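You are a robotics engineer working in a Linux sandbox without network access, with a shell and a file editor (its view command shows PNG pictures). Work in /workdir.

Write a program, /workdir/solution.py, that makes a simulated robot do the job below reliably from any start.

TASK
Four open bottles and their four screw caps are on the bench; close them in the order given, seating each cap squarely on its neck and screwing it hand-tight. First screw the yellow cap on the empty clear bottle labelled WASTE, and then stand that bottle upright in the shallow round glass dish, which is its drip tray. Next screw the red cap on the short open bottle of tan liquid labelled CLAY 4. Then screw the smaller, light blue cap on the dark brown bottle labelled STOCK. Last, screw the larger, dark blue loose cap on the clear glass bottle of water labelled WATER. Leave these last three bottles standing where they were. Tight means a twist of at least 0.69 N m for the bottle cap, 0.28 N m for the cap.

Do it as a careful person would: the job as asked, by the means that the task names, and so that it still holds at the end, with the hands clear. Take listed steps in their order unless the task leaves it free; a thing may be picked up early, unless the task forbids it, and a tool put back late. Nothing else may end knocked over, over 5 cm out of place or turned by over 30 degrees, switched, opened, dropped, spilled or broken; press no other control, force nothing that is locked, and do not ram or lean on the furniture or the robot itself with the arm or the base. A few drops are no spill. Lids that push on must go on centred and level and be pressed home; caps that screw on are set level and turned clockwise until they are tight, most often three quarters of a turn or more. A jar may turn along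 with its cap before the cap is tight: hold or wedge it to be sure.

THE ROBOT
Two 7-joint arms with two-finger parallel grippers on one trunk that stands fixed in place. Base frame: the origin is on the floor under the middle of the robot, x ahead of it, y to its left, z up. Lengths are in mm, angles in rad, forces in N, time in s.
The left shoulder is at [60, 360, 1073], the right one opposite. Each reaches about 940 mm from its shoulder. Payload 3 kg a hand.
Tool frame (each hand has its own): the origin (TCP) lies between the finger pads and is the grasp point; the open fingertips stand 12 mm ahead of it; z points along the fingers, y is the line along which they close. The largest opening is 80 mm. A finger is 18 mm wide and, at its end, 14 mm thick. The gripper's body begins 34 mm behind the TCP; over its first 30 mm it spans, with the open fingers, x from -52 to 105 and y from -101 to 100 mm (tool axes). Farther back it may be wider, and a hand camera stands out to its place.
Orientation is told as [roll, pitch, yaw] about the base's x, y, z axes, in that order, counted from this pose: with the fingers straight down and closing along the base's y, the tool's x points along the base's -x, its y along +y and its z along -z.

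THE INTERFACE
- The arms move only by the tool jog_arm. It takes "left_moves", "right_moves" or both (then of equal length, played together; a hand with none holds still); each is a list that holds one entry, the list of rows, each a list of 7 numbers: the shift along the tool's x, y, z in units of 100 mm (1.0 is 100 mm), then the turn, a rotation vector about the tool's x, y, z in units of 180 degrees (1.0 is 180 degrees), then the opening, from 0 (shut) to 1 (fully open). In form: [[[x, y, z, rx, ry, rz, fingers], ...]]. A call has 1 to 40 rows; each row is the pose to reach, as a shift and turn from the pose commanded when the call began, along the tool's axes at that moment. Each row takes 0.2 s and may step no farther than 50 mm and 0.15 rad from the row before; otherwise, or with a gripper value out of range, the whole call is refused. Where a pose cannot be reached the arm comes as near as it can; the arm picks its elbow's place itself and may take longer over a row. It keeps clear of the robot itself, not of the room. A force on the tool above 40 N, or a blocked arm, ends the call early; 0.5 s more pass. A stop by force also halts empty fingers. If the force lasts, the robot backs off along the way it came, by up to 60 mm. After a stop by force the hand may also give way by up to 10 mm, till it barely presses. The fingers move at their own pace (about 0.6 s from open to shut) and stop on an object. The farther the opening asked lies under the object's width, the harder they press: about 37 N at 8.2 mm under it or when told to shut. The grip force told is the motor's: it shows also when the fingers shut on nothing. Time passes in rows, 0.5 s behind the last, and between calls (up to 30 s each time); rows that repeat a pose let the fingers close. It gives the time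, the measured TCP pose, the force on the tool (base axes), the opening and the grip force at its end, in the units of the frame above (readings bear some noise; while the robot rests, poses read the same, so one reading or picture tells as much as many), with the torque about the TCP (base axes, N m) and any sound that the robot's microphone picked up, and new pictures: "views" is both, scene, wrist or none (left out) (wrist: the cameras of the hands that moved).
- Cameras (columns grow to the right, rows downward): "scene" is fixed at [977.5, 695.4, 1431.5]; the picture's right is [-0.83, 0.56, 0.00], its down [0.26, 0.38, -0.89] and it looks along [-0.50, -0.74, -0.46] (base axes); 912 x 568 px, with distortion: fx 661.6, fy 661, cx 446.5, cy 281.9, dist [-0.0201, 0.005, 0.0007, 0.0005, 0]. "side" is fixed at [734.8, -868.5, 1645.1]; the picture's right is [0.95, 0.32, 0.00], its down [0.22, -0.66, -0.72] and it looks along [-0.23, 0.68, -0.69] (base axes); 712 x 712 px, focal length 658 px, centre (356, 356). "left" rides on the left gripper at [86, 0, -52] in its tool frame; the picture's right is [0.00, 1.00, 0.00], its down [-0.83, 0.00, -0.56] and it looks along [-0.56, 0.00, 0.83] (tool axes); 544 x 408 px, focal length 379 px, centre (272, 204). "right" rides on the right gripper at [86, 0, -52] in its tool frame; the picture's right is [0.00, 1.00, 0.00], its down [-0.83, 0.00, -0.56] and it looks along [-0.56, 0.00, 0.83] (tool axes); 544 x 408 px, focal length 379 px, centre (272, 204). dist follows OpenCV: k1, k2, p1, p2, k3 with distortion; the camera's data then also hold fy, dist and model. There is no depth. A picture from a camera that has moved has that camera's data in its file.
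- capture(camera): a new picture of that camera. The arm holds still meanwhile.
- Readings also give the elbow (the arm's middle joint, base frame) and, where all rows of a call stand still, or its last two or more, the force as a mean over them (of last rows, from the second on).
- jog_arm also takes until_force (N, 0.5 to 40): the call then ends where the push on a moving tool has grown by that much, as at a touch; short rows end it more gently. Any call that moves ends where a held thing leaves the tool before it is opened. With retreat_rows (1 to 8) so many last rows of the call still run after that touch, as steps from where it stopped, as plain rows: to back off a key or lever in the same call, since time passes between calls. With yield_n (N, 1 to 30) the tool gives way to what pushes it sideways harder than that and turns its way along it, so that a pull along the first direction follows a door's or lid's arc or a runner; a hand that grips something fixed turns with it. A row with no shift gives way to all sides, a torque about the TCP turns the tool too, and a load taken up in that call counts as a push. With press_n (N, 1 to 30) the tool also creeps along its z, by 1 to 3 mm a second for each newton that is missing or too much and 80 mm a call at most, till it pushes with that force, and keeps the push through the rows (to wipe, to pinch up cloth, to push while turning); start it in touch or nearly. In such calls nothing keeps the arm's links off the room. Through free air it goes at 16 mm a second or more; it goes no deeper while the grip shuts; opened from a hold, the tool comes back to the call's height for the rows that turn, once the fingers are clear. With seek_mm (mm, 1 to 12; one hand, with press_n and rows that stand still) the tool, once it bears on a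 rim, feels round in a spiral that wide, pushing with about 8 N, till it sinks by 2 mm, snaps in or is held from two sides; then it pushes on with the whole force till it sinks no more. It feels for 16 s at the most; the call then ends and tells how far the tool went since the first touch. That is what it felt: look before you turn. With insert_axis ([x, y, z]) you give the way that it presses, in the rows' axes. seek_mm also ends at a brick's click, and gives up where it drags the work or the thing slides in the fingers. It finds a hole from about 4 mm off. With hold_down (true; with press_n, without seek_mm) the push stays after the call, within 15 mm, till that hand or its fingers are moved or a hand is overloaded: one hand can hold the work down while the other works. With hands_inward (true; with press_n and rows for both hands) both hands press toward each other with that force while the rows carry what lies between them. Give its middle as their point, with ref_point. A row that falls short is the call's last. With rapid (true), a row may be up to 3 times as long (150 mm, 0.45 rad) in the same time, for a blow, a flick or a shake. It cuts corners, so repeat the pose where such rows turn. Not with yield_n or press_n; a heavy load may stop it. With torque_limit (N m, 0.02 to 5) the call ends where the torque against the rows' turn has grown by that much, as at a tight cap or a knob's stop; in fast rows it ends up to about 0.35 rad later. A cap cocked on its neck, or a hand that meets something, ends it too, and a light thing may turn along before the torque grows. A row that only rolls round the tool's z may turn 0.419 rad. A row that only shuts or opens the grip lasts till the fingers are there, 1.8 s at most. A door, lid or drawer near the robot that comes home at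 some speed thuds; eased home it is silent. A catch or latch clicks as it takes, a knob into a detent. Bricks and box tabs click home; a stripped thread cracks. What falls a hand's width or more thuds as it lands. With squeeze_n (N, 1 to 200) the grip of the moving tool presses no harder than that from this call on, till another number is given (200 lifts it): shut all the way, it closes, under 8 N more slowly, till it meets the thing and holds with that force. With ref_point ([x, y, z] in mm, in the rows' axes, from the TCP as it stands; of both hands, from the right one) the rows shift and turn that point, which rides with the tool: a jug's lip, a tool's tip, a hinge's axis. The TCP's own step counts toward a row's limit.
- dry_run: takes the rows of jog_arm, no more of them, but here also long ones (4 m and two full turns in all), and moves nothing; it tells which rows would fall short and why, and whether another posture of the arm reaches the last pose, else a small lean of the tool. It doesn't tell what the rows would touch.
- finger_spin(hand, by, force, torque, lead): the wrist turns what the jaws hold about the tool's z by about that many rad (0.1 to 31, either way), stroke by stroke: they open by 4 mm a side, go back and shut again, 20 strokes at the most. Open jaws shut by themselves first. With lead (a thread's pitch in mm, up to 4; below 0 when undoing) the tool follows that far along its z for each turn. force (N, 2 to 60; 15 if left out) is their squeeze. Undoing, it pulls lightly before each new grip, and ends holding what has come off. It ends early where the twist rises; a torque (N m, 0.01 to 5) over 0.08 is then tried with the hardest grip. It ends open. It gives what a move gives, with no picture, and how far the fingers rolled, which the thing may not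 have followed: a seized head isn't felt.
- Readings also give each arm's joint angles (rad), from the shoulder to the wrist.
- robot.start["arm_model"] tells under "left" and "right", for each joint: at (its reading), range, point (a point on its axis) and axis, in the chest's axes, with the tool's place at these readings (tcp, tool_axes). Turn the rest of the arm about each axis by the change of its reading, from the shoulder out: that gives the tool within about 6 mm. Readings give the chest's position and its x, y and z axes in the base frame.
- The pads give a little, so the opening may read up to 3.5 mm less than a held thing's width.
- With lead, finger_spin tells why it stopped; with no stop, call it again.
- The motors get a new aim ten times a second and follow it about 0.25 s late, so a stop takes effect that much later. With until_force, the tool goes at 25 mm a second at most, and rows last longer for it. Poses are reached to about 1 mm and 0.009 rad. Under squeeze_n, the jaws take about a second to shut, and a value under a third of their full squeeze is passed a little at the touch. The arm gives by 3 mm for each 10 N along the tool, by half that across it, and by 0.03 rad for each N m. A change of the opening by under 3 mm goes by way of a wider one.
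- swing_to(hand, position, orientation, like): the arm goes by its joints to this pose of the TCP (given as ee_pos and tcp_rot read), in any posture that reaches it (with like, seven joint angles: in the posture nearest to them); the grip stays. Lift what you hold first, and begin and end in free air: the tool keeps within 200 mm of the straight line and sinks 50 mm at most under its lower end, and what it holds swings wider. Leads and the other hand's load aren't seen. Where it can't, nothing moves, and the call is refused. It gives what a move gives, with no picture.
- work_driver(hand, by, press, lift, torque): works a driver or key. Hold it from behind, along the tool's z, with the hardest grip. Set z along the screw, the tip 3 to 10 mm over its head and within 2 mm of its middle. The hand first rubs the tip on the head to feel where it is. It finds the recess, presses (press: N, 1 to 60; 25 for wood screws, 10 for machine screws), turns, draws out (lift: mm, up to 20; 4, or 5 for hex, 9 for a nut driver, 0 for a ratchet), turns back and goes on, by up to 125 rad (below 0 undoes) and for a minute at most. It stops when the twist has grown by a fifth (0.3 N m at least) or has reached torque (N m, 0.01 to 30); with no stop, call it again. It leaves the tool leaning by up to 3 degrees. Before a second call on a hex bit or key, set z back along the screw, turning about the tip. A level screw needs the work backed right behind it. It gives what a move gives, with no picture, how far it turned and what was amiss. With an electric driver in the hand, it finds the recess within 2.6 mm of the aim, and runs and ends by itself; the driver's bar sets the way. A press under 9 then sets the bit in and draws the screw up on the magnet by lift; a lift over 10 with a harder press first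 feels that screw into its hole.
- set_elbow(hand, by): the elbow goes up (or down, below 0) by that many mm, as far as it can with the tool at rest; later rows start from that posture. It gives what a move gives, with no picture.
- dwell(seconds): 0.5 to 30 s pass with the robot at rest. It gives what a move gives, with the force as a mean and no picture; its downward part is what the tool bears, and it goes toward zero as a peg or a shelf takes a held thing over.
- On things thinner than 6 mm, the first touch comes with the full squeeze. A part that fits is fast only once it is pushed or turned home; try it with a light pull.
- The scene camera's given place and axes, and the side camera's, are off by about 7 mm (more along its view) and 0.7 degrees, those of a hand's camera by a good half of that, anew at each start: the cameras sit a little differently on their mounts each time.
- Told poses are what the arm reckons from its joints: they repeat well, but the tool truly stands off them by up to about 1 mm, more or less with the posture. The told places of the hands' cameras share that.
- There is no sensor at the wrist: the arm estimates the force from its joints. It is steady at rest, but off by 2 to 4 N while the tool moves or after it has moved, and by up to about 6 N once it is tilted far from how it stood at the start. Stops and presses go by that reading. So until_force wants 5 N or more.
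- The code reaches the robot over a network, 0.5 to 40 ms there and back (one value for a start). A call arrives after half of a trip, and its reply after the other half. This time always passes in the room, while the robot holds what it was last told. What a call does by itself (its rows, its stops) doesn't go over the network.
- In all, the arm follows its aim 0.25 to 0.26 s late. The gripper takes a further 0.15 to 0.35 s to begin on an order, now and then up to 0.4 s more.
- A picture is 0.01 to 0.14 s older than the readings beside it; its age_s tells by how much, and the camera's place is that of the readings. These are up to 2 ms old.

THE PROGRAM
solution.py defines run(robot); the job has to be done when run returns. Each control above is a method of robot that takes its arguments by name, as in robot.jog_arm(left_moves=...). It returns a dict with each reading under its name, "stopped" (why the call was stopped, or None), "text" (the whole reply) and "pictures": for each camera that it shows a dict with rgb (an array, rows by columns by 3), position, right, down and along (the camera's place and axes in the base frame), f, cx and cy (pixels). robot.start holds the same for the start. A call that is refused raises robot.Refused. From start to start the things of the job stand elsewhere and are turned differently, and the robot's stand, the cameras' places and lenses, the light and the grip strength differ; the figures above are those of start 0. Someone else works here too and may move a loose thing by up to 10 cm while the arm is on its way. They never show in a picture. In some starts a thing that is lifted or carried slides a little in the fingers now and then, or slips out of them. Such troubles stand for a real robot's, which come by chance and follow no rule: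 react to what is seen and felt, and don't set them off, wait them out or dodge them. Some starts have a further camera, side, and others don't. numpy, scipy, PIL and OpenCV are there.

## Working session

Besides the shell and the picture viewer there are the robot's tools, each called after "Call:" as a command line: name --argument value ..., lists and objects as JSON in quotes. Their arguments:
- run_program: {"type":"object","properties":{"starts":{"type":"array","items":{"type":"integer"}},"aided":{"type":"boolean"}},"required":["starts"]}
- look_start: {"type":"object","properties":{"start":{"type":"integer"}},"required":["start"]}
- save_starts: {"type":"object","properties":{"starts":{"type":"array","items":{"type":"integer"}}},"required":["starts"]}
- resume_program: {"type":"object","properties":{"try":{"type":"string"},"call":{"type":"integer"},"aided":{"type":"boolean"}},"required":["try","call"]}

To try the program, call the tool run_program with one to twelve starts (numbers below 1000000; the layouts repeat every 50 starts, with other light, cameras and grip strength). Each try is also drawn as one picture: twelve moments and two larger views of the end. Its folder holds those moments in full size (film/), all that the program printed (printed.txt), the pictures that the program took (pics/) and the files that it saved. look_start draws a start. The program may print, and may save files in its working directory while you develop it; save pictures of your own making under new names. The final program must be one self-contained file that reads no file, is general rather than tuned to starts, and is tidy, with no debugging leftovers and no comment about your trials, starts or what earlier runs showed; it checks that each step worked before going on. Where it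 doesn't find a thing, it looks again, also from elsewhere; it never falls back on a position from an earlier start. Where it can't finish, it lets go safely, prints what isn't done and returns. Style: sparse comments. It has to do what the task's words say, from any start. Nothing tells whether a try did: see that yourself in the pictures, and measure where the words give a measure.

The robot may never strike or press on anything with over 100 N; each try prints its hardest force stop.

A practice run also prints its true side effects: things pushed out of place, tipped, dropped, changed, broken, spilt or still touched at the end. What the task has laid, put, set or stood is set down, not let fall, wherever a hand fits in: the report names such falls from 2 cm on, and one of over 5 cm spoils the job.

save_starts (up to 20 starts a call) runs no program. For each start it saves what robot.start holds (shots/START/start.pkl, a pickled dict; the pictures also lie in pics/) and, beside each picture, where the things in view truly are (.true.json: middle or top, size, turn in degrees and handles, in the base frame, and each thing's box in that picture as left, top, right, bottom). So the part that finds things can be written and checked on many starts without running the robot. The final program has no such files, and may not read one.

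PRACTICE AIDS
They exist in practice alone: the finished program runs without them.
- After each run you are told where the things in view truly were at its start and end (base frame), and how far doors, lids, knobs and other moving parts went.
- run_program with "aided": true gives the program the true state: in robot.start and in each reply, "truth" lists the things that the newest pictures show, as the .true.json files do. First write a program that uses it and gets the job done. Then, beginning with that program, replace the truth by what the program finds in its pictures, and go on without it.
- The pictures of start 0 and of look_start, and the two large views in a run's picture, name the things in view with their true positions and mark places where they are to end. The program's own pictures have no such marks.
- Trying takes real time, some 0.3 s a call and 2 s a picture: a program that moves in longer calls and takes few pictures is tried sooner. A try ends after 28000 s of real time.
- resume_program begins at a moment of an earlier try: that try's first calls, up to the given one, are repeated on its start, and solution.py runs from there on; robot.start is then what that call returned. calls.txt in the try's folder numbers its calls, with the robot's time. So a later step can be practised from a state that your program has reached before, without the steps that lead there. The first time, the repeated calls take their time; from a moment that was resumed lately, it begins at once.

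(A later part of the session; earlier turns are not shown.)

View /workdir/v/ends.png

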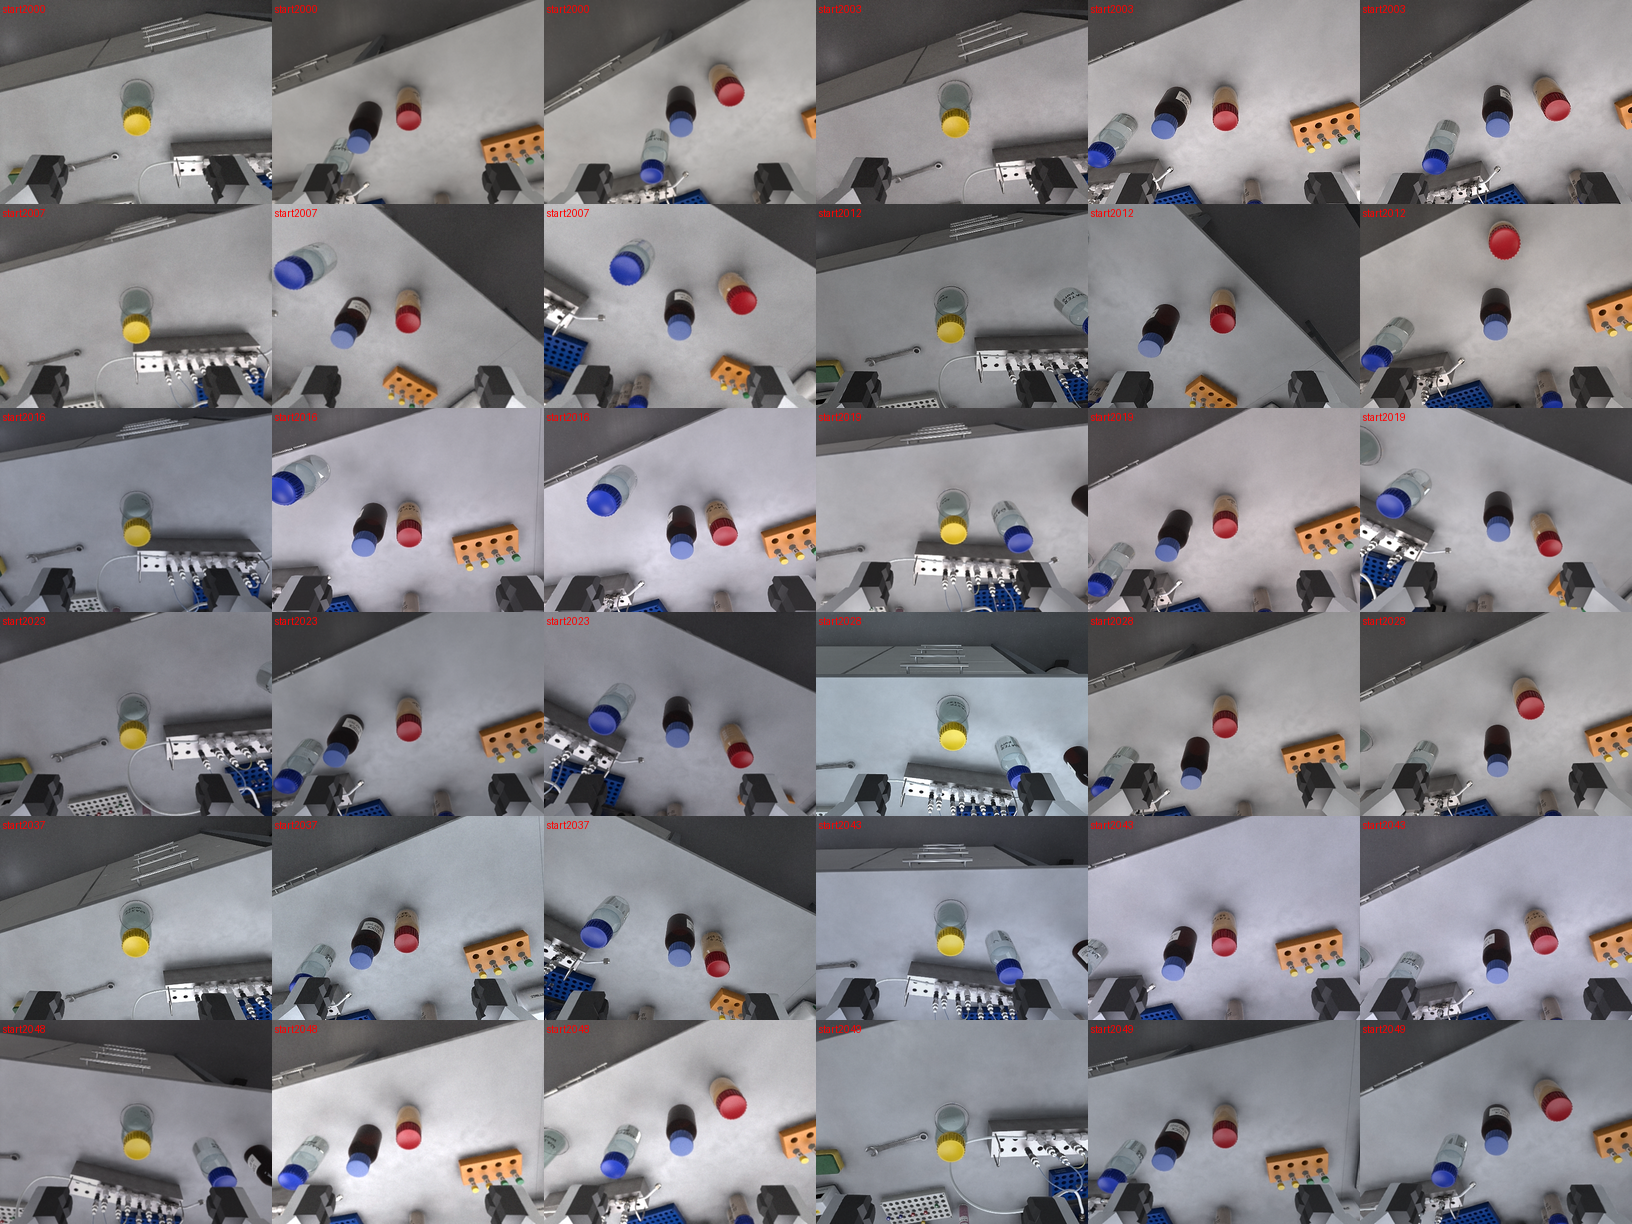

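Call:
run_program --starts '[3101,3204,3305,3408,3510,3613,3717,3821,3925,4030,4135,4241]'

```text
start 3101: the program ran to its end; ended at 807 s after 409 calls; force stops 0; side effects: none; picture: runs/042_start3101/film.png
truly, at the start (base frame, mm): waste bottle middle [613.0, 88.0, 970.0], turned -85.0 degrees; petri dish middle [638.0, -538.0, 907.0], turned 139.0 degrees; sample bottle middle [799.0, 155.0, 957.0], turned -99.0 degrees; lab bottle middle [686.0, -30.0, 968.0], turned -89.0 degrees; water bottle middle [725.0, -191.0, 970.0], turned 92.0 degrees; bottle cap middle [620.0, -230.0, 913.0], turned -90.0 degrees; cap middle [620.0, -110.0, 913.0], turned -90.0 degrees; bottle cap middle [630.0, 230.0, 915.0], turned -90.0 degrees; medium capillary tube middle [900.0, -280.0, 1072.0]; long capillary tube middle [873.0, -396.0, 1072.0]; green capillary tube middle [884.0, -343.0, 1037.0]; gas manifold middle [871.0, -265.0, 994.0], turned -90.0 degrees; bottle cap middle [700.0, 310.0, 913.0], turned -90.0 degrees; vial head middle [911.0, -297.0, 1000.0], turned -90.0 degrees; vial head middle [919.0, -233.0, 998.0], turned -90.0 degrees; vial head middle [897.0, -357.0, 995.0], turned -90.0 degrees
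truly, at the end (base frame, mm): waste bottle middle [637.0, -538.0, 974.0], turned -143.0 degrees; petri dish middle [638.0, -538.0, 907.0], turned 139.0 degrees; sample bottle middle [801.0, 157.0, 957.0], turned -102.0 degrees; lab bottle middle [688.0, -31.0, 968.0], turned -90.0 degrees; water bottle middle [727.0, -191.0, 970.0], turned 92.0 degrees; bottle cap middle [637.0, -538.0, 1034.0], turned -108.0 degrees
truly, parts that move: centrifuge mains switch turns from -12 (shut) to 12 (open) degrees: -12 at the start, -12 to -12 on the way, -12 at the end; centrifuge lid turns from 0 (shut) to 100 (open) degrees: -0 at the start, -0 to -0 on the way, -0 at the end; top drawer slides from 0 (shut) to 475 (open) mm: 0 at the start, 0 to 0 on the way, 0 at the end
The yellow cap is tight at about 1.43 N m.
The red cap is tight at about 1.27 N m.
The light blue cap is tight at about 0.92 N m.
The dark blue cap is tight at about 0.93 N m.
All four bottles are closed.

start 3204: the program ran to its end; ended at 812 s after 410 calls; force stops 0; side effects: none; picture: runs/042_start3204/film.png
truly, at the start (base frame, mm): waste bottle middle [658.0, 177.0, 970.0], turned 102.0 degrees; petri dish middle [624.0, -310.0, 907.0], turned -105.0 degrees; sample bottle middle [787.0, 195.0, 957.0], turned 119.0 degrees; lab bottle middle [740.0, 15.0, 968.0], turned 27.0 degrees; water bottle middle [753.0, -89.0, 970.0], turned -100.0 degrees; bottle cap middle [630.0, 280.0, 915.0], turned -90.0 degrees; bottle cap middle [700.0, 360.0, 913.0], turned -90.0 degrees; bottle cap middle [620.0, -180.0, 913.0], turned -90.0 degrees; cap middle [620.0, -60.0, 913.0], turned -90.0 degrees; centrifuge mains switch middle [796.0, 585.0, 941.0], turned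 to -12.0 degrees (shut -12.0, open 12.0); long capillary tube middle [873.0, -346.0, 1072.0]; tube cap middle [939.0, 360.0, 966.0], turned -90.0 degrees; tube cap middle [939.0, 320.0, 966.0], turned -90.0 degrees; medium capillary tube middle [900.0, -230.0, 1072.0]; tube cap middle [939.0, 400.0, 966.0], turned -90.0 degrees; tube cap middle [939.0, 440.0, 966.0], turned -90.0 degrees
truly, at the end (base frame, mm): waste bottle middle [623.0, -310.0, 974.0], turned 59.0 degrees; petri dish middle [624.0, -310.0, 907.0], turned -105.0 degrees; sample bottle middle [789.0, 195.0, 957.0], turned 117.0 degrees; lab bottle middle [740.0, 15.0, 968.0], turned 26.0 degrees; water bottle middle [753.0, -89.0, 970.0], turned -101.0 degrees
truly, parts that move: centrifuge mains switch turns from -12 (shut) to 12 (open) degrees: -12 at the start, -12 to -12 on the way, -12 at the end; centrifuge stop button slides from 0 (shut) to 3 (open) mm: -0 at the start, -0 to -0 on the way, -0 at the end; top drawer slides from 0 (shut) to 475 (open) mm: 0 at the start, 0 to 0 on the way, 0 at the end
The yellow cap is tight at about 1.19 N m.
The red cap is tight at about 1.37 N m.
The light blue cap is tight at about 0.59 N m.
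The dark blue cap is tight at about 1.02 N m.
All four bottles are closed.

start 3305: the program ran to its end; ended at 992 s after 495 calls; force stops 0; side effects: none; picture: runs/042_start3305/film.png
truly, at the start (base frame, mm): waste bottle middle [645.0, 111.0, 970.0], turned -162.0 degrees; petri dish middle [703.0, -551.0, 907.0], turned 54.0 degrees; sample bottle middle [766.0, 97.0, 957.0], turned 8.0 degrees; lab bottle middle [633.0, -24.0, 968.0], turned 110.0 degrees; water bottle middle [660.0, -364.0, 970.0], turned -148.0 degrees; bottle cap middle [620.0, -230.0, 913.0], turned -90.0 degrees; bottle cap middle [630.0, 230.0, 915.0], turned -90.0 degrees; long capillary tube middle [873.0, -396.0, 1072.0]; cap middle [620.0, -110.0, 913.0], turned -90.0 degrees; green capillary tube middle [884.0, -343.0, 1037.0]; medium capillary tube middle [900.0, -279.0, 1072.0]; bottle cap middle [700.0, 310.0, 913.0], turned -90.0 degrees; gas manifold middle [872.0, -265.0, 994.0], turned -90.0 degrees; vial head middle [897.0, -357.0, 995.0], turned -90.0 degrees; vial head middle [887.0, -418.0, 995.0], turned -90.0 degrees; vial head middle [911.0, -296.0, 1000.0], turned -90.0 degrees
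truly, at the end (base frame, mm): waste bottle middle [703.0, -551.0, 974.0], turned 140.0 degrees; petri dish middle [703.0, -551.0, 907.0], turned 54.0 degrees; sample bottle middle [766.0, 97.0, 957.0], turned 5.0 degrees; lab bottle middle [703.0, -73.0, 968.0], turned 108.0 degrees; water bottle middle [659.0, -362.0, 970.0], turned -148.0 degrees
truly, parts that move: centrifuge mains switch turns from -12 (shut) to 12 (open) degrees: -12 at the start, -12 to -12 on the way, -12 at the end; top drawer slides from 0 (shut) to 475 (open) mm: 0 at the start, 0 to 0 on the way, 0 at the end
The yellow cap is tight at about 1.18 N m.
The red cap is tight at about 1.22 N m.
Trying again: the STOCK bottle is no longer where it was.
Trying again: the light blue cap slipped out of the fingers.
Trying again: the light blue cap slipped out of the fingers.
The light blue cap is tight at about 0.54 N m.
Trying again: the WATER bottle slipped out of the fingers.
The dark blue cap is tight at about 1.07 N m.
All four bottles are closed.

start 3408: the program ran to its end; ended at 757 s after 385 calls; force stops 0; side effects: none; picture: runs/042_start3408/film.png
truly, at the start (base frame, mm): waste bottle middle [590.0, 120.0, 970.0], turned -8.0 degrees; petri dish middle [616.0, -516.0, 907.0], turned 105.0 degrees; sample bottle middle [720.0, 200.0, 957.0], turned -90.0 degrees; lab bottle middle [720.0, 86.0, 968.0], turned 72.0 degrees; water bottle middle [718.0, -22.0, 970.0], turned 101.0 degrees; medium capillary tube middle [850.0, -230.0, 1072.0]; green capillary tube middle [834.0, -293.0, 1037.0]; long capillary tube middle [823.0, -346.0, 1072.0]; gas manifold middle [821.0, -215.0, 994.0], turned -90.0 degrees; bottle cap middle [570.0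, -180.0, 913.0], turned -90.0 degrees; vial head middle [869.0, -183.0, 998.0], turned -90.0 degrees; vial head middle [861.0, -247.0, 1000.0], turned -90.0 degrees; cap middle [570.0, -60.0, 913.0], turned -90.0 degrees; vial head middle [847.0, -307.0, 995.0], turned -90.0 degrees; glass vial middle [870.0, -184.0, 958.0], turned -90.0 degrees; glass vial middle [859.0, -246.0, 958.0], turned -90.0 degrees
truly, at the end (base frame, mm): waste bottle middle [614.0, -517.0, 974.0], turned -84.0 degrees; petri dish middle [616.0, -516.0, 907.0], turned 105.0 degrees; sample bottle middle [720.0, 199.0, 957.0], turned -100.0 degrees; lab bottle middle [718.0, 85.0, 968.0], turned 71.0 degrees; water bottle middle [716.0, -20.0, 970.0], turned 100.0 degrees; bottle cap middle [614.0, -517.0, 1034.0], turned -130.0 degrees
truly, parts that move: centrifuge mains switch turns from -12 (shut) to 12 (open) degrees: -12 at the start, -12 to -12 on the way, -12 at the end; top drawer slides from 0 (shut) to 475 (open) mm: 0 at the start, 0 to 0 on the way, 0 at the end
The yellow cap is tight at about 1.26 N m.
The red cap is tight at about 1.17 N m.
The light blue cap is tight at about 0.95 N m.
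The dark blue cap is tight at about 1.15 N m.
All four bottles are closed.

start 3510: the program ran to its end; ended at 946 s after 458 calls; force stops 0; side effects: none; picture: runs/042_start3510/film.png
truly, at the start (base frame, mm): waste bottle middle [343.0, 461.0, 970.0], turned 88.0 degrees; petri dish middle [673.0, 136.0, 907.0], turned -32.0 degrees; sample bottle middle [393.0, 632.0, 957.0], turned 52.0 degrees; lab bottle middle [522.0, 515.0, 968.0], turned -51.0 degrees; water bottle middle [590.0, 323.0, 970.0], turned -135.0 degrees; cap middle [445.0, 361.0, 913.0], turned -45.0 degrees; bottle cap middle [530.0, 276.0, 913.0], turned -45.0 degrees; bottle cap middle [212.0, 608.0, 915.0], turned -45.0 degrees; medium capillary tube middle [763.0, 439.0, 1072.0]; vial head middle [744.0, 486.0, 998.0], turned -45.0 degrees; bottle cap middle [205.0, 714.0, 913.0], turned -45.0 degrees; tube cap middle [402.0, 855.0, 966.0], turned -45.0 degrees
truly, at the end (base frame, mm): waste bottle middle [672.0, 136.0, 974.0], turned 44.0 degrees; petri dish middle [673.0, 136.0, 907.0], turned -32.0 degrees; sample bottle middle [393.0, 633.0, 957.0], turned 44.0 degrees; lab bottle middle [522.0, 517.0, 968.0], turned -53.0 degrees; water bottle middle [591.0, 323.0, 970.0], turned -142.0 degrees; bottle cap middle [393.0, 633.0, 1001.0], turned 88.0 degrees; tube cap middle [402.0, 855.0, 966.0], turned -45.0 degrees; sample tube middle [402.0, 855.0, 936.0], turned -45.0 degrees; tube stand middle [346.0, 884.0, 915.0], turned -45.0 degrees; cap middle [522.0, 517.0, 1029.0], turned -46.0 degrees
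truly, parts that move: pressure knob turns from 0 (shut) to 270 (open) degrees: 135 at the start, 135 to 135 on the way, 135 at the end; centrifuge mains switch turns from -12 (shut) to 12 (open) degrees: -12 at the start, -12 to -12 on the way, -12 at the end; centrifuge lid turns from 0 (shut) to 100 (open) degrees: -0 at the start, -0 to -0 on the way, -0 at the end; centrifuge stop button slides from 0 (shut) to 3 (open) mm: -0 at the start, -0 to -0 on the way, -0 at the end; top drawer slides from 0 (shut) to 475 (open) mm: 0 at the start, 0 to 0 on the way, 0 at the end
The yellow cap is tight at about 1.31 N m.
The red cap is tight at about 1.16 N m.
Trying again: the light blue cap slipped out of the fingers.
The light blue cap is tight at about 0.52 N m.
The dark blue cap is tight at about 1.12 N m.
All four bottles are closed.

start 3613: the program ran to its end; ended at 860 s after 438 calls; force stops 0; side effects: none; picture: runs/042_start3613/film.png
truly, at the start (base frame, mm): waste bottle middle [654.0, 85.0, 970.0], turned 113.0 degrees; petri dish middle [677.0, -427.0, 907.0], turned -97.0 degrees; sample bottle middle [770.0, 100.0, 957.0], turned -90.0 degrees; lab bottle middle [784.0, -8.0, 968.0], turned 98.0 degrees; water bottle middle [739.0, -242.0, 970.0], turned -8.0 degrees; bottle cap middle [620.0, -280.0, 913.0], turned -90.0 degrees; long capillary tube middle [873.0, -446.0, 1072.0]; medium capillary tube middle [900.0, -330.0, 1072.0]; green capillary tube middle [884.0, -393.0, 1037.0]; cap middle [620.0, -160.0, 913.0], turned -90.0 degrees; gas manifold middle [871.0, -315.0, 994.0], turned -90.0 degrees; bottle cap middle [630.0, 180.0, 915.0], turned -90.0 degrees; bottle cap middle [700.0, 260.0, 913.0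], turned -90.0 degrees; vial head middle [897.0, -407.0, 995.0], turned -90.0 degrees; vial head middle [910.0, -347.0, 1000.0], turned -90.0 degrees; vial head middle [886.0, -468.0, 995.0], turned -90.0 degrees
truly, at the end (base frame, mm): waste bottle middle [676.0, -427.0, 974.0], turned 67.0 degrees; petri dish middle [677.0, -427.0, 907.0], turned -97.0 degrees; sample bottle middle [771.0, 100.0, 957.0], turned -98.0 degrees; lab bottle middle [784.0, -9.0, 968.0], turned 98.0 degrees; water bottle middle [739.0, -243.0, 970.0], turned -10.0 degrees
truly, parts that move: centrifuge mains switch turns from -12 (shut) to 12 (open) degrees: -12 at the start, -12 to -12 on the way, -12 at the end; centrifuge stop button slides from 0 (shut) to 3 (open) mm: -0 at the start, -0 to -0 on the way, -0 at the end; top drawer slides from 0 (shut) to 475 (open) mm: 0 at the start, 0 to 0 on the way, 0 at the end
The yellow cap is tight at about 1.15 N m.
The red cap is tight at about 1.18 N m.
The light blue cap is tight at about 1.40 N m.
The dark blue cap is tight at about 1.13 N m.
All four bottles are closed.

start 3717: the program ran to its end; ended at 809 s after 408 calls; force stops 0; side effects: none; picture: runs/042_start3717/film.png
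truly, at the start (base frame, mm): waste bottle middle [666.0, 52.0, 970.0], turned 131.0 degrees; petri dish middle [698.0, -309.0, 907.0], turned -36.0 degrees; sample bottle middle [607.0, 158.0, 957.0], turned 168.0 degrees; lab bottle middle [771.0, 50.0, 968.0], turned -175.0 degrees; water bottle middle [737.0, -83.0, 970.0], turned -21.0 degrees; long capillary tube middle [873.0, -346.0, 1072.0]; medium capillary tube middle [900.0, -230.0, 1072.0]; green capillary tube middle [884.0, -293.0, 1037.0]; bottle cap middle [620.0, -180.0, 913.0], turned -90.0 degrees; gas manifold middle [871.0, -215.0, 994.0], turned -90.0 degrees; bottle cap middle [630.0, 280.0, 915.0], turned -90.0 degrees; vial head middle [897.0, -307.0, 995.0], turned -90.0 degrees; vial head middle [911.0, -247.0, 1000.0], turned -90.0 degrees; vial head middle [886.0, -368.0, 995.0], turned -90.0 degrees; bottle cap middle [700.0, 360.0, 913.0], turned -90.0 degrees; cap middle [620.0, -60.0, 913.0], turned -90.0 degrees
truly, at the end (base frame, mm): waste bottle middle [698.0, -309.0, 974.0], turned 94.0 degrees; petri dish middle [698.0, -309.0, 907.0], turned -36.0 degrees; sample bottle middle [605.0, 159.0, 957.0], turned 167.0 degrees; lab bottle middle [769.0, 48.0, 968.0], turned 180.0 degrees; water bottle middle [736.0, -83.0, 970.0], turned -24.0 degrees
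truly, parts that move: centrifuge mains switch turns from -12 (shut) to 12 (open) degrees: -12 at the start, -12 to -12 on the way, -12 at the end; top drawer slides from 0 (shut) to 475 (open) mm: 0 at the start, 0 to 0 on the way, 0 at the end
The yellow cap is tight at about 1.32 N m.
The red cap is tight at about 1.69 N m.
The light blue cap is tight at about 0.79 N m.
The dark blue cap is tight at about 1.06 N m.
All four bottles are closed.

start 3821: the program ran to its end; ended at 759 s after 380 calls; force stops 0; side effects: none; picture: runs/042_start3821/film.png
truly, at the start (base frame, mm): waste bottle middle [654.0, 15.0, 970.0], turned -178.0 degrees; petri dish middle [749.0, -395.0, 907.0], turned -107.0 degrees; sample bottle middle [659.0, 132.0, 957.0], turned 20.0 degrees; lab bottle middle [709.0, -130.0, 968.0], turned 179.0 degrees; water bottle middle [716.0, -259.0, 970.0], turned -163.0 degrees; bottle cap middle [630.0, 230.0, 915.0], turned -90.0 degrees; bottle cap middle [620.0, -230.0, 913.0], turned -90.0 degrees; bottle cap middle [700.0, 310.0, 913.0], turned -90.0 degrees; cap middle [620.0, -110.0, 913.0], turned -90.0 degrees; long capillary tube middle [873.0, -396.0, 1072.0]; medium capillary tube middle [900.0, -279.0, 1072.0]; green capillary tube middle [884.0, -343.0, 1037.0]; gas manifold middle [872.0, -265.0, 994.0], turned -90.0 degrees; vial head middle [911.0, -296.0, 1000.0], turned -90.0 degrees; vial head middle [897.0, -357.0, 995.0], turned -90.0 degrees; tube cap middle [939.0, 270.0, 966.0], turned -90.0 degrees
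truly, at the end (base frame, mm): waste bottle middle [749.0, -395.0, 974.0], turned 145.0 degrees; petri dish middle [749.0, -395.0, 907.0], turned -107.0 degrees; sample bottle middle [657.0, 135.0, 957.0], turned 18.0 degrees; lab bottle middle [710.0, -131.0, 968.0], turned 171.0 degrees; water bottle middle [718.0, -258.0, 970.0], turned -168.0 degrees
truly, parts that move: centrifuge mains switch turns from -12 (shut) to 12 (open) degrees: -12 at the start, -12 to -12 on the way, -12 at the end
The yellow cap is tight at about 1.42 N m.
The red cap is tight at about 1.18 N m.
The light blue cap is tight at about 0.61 N m.
The dark blue cap is tight at about 1.27 N m.
All four bottles are closed.

start 3925: the program ran to its end; ended at 864 s after 445 calls; force stops 0; side effects: none; picture: runs/042_start3925/film.png
truly, at the start (base frame, mm): waste bottle middle [680.0, 134.0, 970.0], turned -87.0 degrees; petri dish middle [715.0, -480.0, 907.0], turned 60.0 degrees; sample bottle middle [789.0, 118.0, 957.0], turned 93.0 degrees; lab bottle middle [741.0, -30.0, 968.0], turned -13.0 degrees; water bottle middle [720.0, -261.0, 970.0], turned -103.0 degrees; bottle cap middle [630.0, 230.0, 915.0], turned -90.0 degrees; bottle cap middle [620.0, -230.0, 913.0], turned -90.0 degrees; bottle cap middle [700.0, 310.0, 913.0], turned -90.0 degrees; cap middle [620.0, -110.0, 913.0], turned -90.0 degrees; long capillary tube middle [873.0, -396.0, 1072.0]; tube cap middle [939.0, 270.0, 966.0], turned -90.0 degrees; green capillary tube middle [884.0, -343.0, 1037.0]; medium capillary tube middle [900.0, -280.0, 1072.0]; tube cap middle [939.0, 310.0, 966.0], turned -90.0 degrees; sample tube middle [939.0, 270.0, 936.0], turned -90.0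 degrees; gas manifold middle [871.0, -265.0, 994.0], turned -90.0 degrees
truly, at the end (base frame, mm): waste bottle middle [714.0, -481.0, 974.0], turned -137.0 degrees; petri dish middle [715.0, -480.0, 907.0], turned 60.0 degrees; sample bottle middle [788.0, 120.0, 957.0], turned 91.0 degrees; lab bottle middle [739.0, -32.0, 968.0], turned -15.0 degrees; water bottle middle [718.0, -261.0, 970.0], turned -107.0 degrees
truly, parts that move: centrifuge mains switch turns from -12 (shut) to 12 (open) degrees: -12 at the start, -12 to -12 on the way, -12 at the end; top drawer slides from 0 (shut) to 475 (open) mm: 0 at the start, 0 to 0 on the way, 0 at the end
The yellow cap is tight at about 1.25 N m.
The red cap is tight at about 1.28 N m.
The light blue cap is tight at about 0.53 N m.
The dark blue cap is tight at about 1.04 N m.
All four bottles are closed.

start 4030: the program ran to its end; ended at 781 s after 388 calls; force stops 0; side effects: none; picture: runs/042_start4030/film.png
truly, at the start (base frame, mm): waste bottle middle [610.0, 122.0, 970.0], turned -103.0 degrees; petri dish middle [691.0, -587.0, 907.0], turned 86.0 degrees; sample bottle middle [732.0, 157.0, 957.0], turned -51.0 degrees; lab bottle middle [674.0, -30.0, 968.0], turned 45.0 degrees; water bottle middle [653.0, -190.0, 970.0], turned 76.0 degrees; bottle cap middle [580.0, 230.0, 915.0], turned -90.0 degrees; bottle cap middle [650.0, 310.0, 913.0], turned -90.0 degrees; cap middle [570.0, -110.0, 913.0], turned -90.0 degrees; bottle cap middle [570.0, -230.0, 913.0], turned -90.0 degrees; tube cap middle [889.0, 270.0, 966.0], turned -90.0 degrees; tube cap middle [889.0, 310.0, 966.0], turned -90.0 degrees; tube cap middle [889.0, 350.0, 966.0], turned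 -90.0 degrees; sample tube middle [889.0, 270.0, 936.0], turned -90.0 degrees; sample tube middle [889.0, 310.0, 936.0], turned -90.0 degrees; tube cap middle [889.0, 390.0, 966.0], turned -90.0 degrees; tube stand middle [870.0, 330.0, 915.0], turned -90.0 degrees
truly, at the end (base frame, mm): waste bottle middle [690.0, -586.0, 974.0], turned -166.0 degrees; petri dish middle [691.0, -587.0, 907.0], turned 86.0 degrees; sample bottle middle [733.0, 160.0, 957.0], turned -66.0 degrees; lab bottle middle [672.0, -28.0, 968.0], turned 41.0 degrees; water bottle middle [654.0, -187.0, 970.0], turned 68.0 degrees; centrifuge mains switch middle [746.0, 535.0, 941.0], turned to -12.0 degrees (shut -12.0, open 12.0)
truly, parts that move: centrifuge mains switch turns from -12 (shut) to 12 (open) degrees: -12 at the start, -12 to -12 on the way, -12 at the end; centrifuge stop button slides from 0 (shut) to 3 (open) mm: -0 at the start, -0 to -0 on the way, -0 at the end; centrifuge start button slides from 0 (shut) to 3 (open) mm: -0 at the start, -0 to -0 on the way, -0 at the end; top drawer slides from 0 (shut) to 475 (open) mm: 0 at the start, 0 to 0 on the way, 0 at the end
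The yellow cap is tight at about 0.94 N m.
The red cap is tight at about 1.11 N m.
The light blue cap is tight at about 0.62 N m.
The dark blue cap is tight at about 1.05 N m.
All four bottles are closed.

start 4135: the program ran to its end; ended at 897 s after 450 calls; force stops 0; side effects: none; picture: runs/042_start4135/film.png
truly, at the start (base frame, mm): waste bottle middle [615.0, 3.0, 970.0], turned 14.0 degrees; petri dish middle [657.0, -396.0, 907.0], turned -69.0 degrees; sample bottle middle [536.0, 114.0, 957.0], turned -17.0 degrees; lab bottle middle [657.0, -101.0, 968.0], turned -167.0 degrees; water bottle middle [700.0, -204.0, 970.0], turned -61.0 degrees; bottle cap middle [580.0, 230.0, 915.0], turned -90.0 degrees; bottle cap middle [570.0, -230.0, 913.0], turned -90.0 degrees; bottle cap middle [650.0, 310.0, 913.0], turned -90.0 degrees; long capillary tube middle [823.0, -396.0, 1072.0]; medium capillary tube middle [850.0, -280.0, 1072.0]; cap middle [570.0, -110.0, 913.0], turned -90.0 degrees; green capillary tube middle [834.0, -343.0, 1037.0]; gas manifold middle [821.0, -265.0, 994.0], turned -90.0 degrees
truly, at the end (base frame, mm): waste bottle middle [656.0, -396.0, 974.0], turned -33.0 degrees; petri dish middle [657.0, -396.0, 907.0], turned -69.0 degrees; sample bottle middle [535.0, 112.0, 957.0], turned -25.0 degrees; lab bottle middle [657.0, -101.0, 968.0], turned -167.0 degrees; water bottle middle [760.0, -69.0, 970.0], turned -52.0 degrees
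truly, parts that move: centrifuge mains switch turns from -12 (shut) to 12 (open) degrees: -12 at the start, -12 to -12 on the way, -12 at the end; centrifuge stop button slides from 0 (shut) to 3 (open) mm: -0 at the start, -0 to -0 on the way, -0 at the end; centrifuge start button slides from 0 (shut) to 3 (open) mm: -0 at the start, -0 to -0 on the way, -0 at the end
The yellow cap is tight at about 1.48 N m.
The red cap is tight at about 1.21 N m.
Trying again: the light blue cap slipped out of the fingers.
Trying again: no hand fits round the light blue cap.
Trying again: no hand fits round the light blue cap.
Trying again: no hand fits round the light blue cap.
Trying again: no hand fits round the light blue cap.
Trying again: no hand fits round the light blue cap.
Trying again: no hand fits round the light blue cap.
Stopped: no hand fits round the light blue cap.
Not done: put the light blue cap on the STOCK bottle; tighten the light blue cap; leave the STOCK bottle where it was; put the dark blue cap on the WATER bottle; tighten the dark blue cap; leave the WATER bottle where it was; check the place of the WASTE bottle; check the place of the CLAY 4 bottle; check the place of the STOCK bottle

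start 4241: the program ran to its end; ended at 792 s after 398 calls; force stops 0; side effects: none; picture: runs/042_start4241/film.png
truly, at the start (base frame, mm): waste bottle middle [632.0, -14.0, 970.0], turned -14.0 degrees; petri dish middle [751.0, -488.0, 907.0], turned -169.0 degrees; sample bottle middle [717.0, 157.0, 957.0], turned 16.0 degrees; lab bottle middle [759.0, 61.0, 968.0], turned -75.0 degrees; water bottle middle [756.0, -136.0, 970.0], turned -146.0 degrees; bottle cap middle [620.0, -230.0, 913.0], turned -90.0 degrees; cap middle [620.0, -110.0, 913.0], turned -90.0 degrees; medium capillary tube middle [900.0, -280.0, 1072.0]; long capillary tube middle [873.0, -396.0, 1072.0]; green capillary tube middle [884.0, -343.0, 1037.0]; bottle cap middle [630.0, 230.0, 915.0], turned -90.0 degrees; gas manifold middle [871.0, -265.0, 994.0], turned -90.0 degrees; vial head middle [919.0, -233.0, 998.0], turned -90.0 degrees; vial head middle [911.0, -297.0, 1000.0], turned -90.0 degrees; vial head middle [897.0, -357.0, 995.0], turned -90.0 degrees; bottle cap middle [700.0, 310.0, 913.0], turned -90.0 degrees
truly, at the end (base frame, mm): waste bottle middle [750.0, -488.0, 974.0], turned -62.0 degrees; petri dish middle [751.0, -488.0, 907.0], turned -169.0 degrees; sample bottle middle [715.0, 158.0, 957.0], turned 8.0 degrees; lab bottle middle [760.0, 62.0, 968.0], turned -76.0 degrees; water bottle middle [756.0, -134.0, 970.0], turned -148.0 degrees
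truly, parts that move: centrifuge mains switch turns from -12 (shut) to 12 (open) degrees: -12 at the start, -12 to -12 on the way, -12 at the end
The yellow cap is tight at about 1.28 N m.
The red cap is tight at about 1.25 N m.
The light blue cap is tight at about 0.95 N m.
The dark blue cap is tight at about 1.08 N m.
All four bottles are closed.
```

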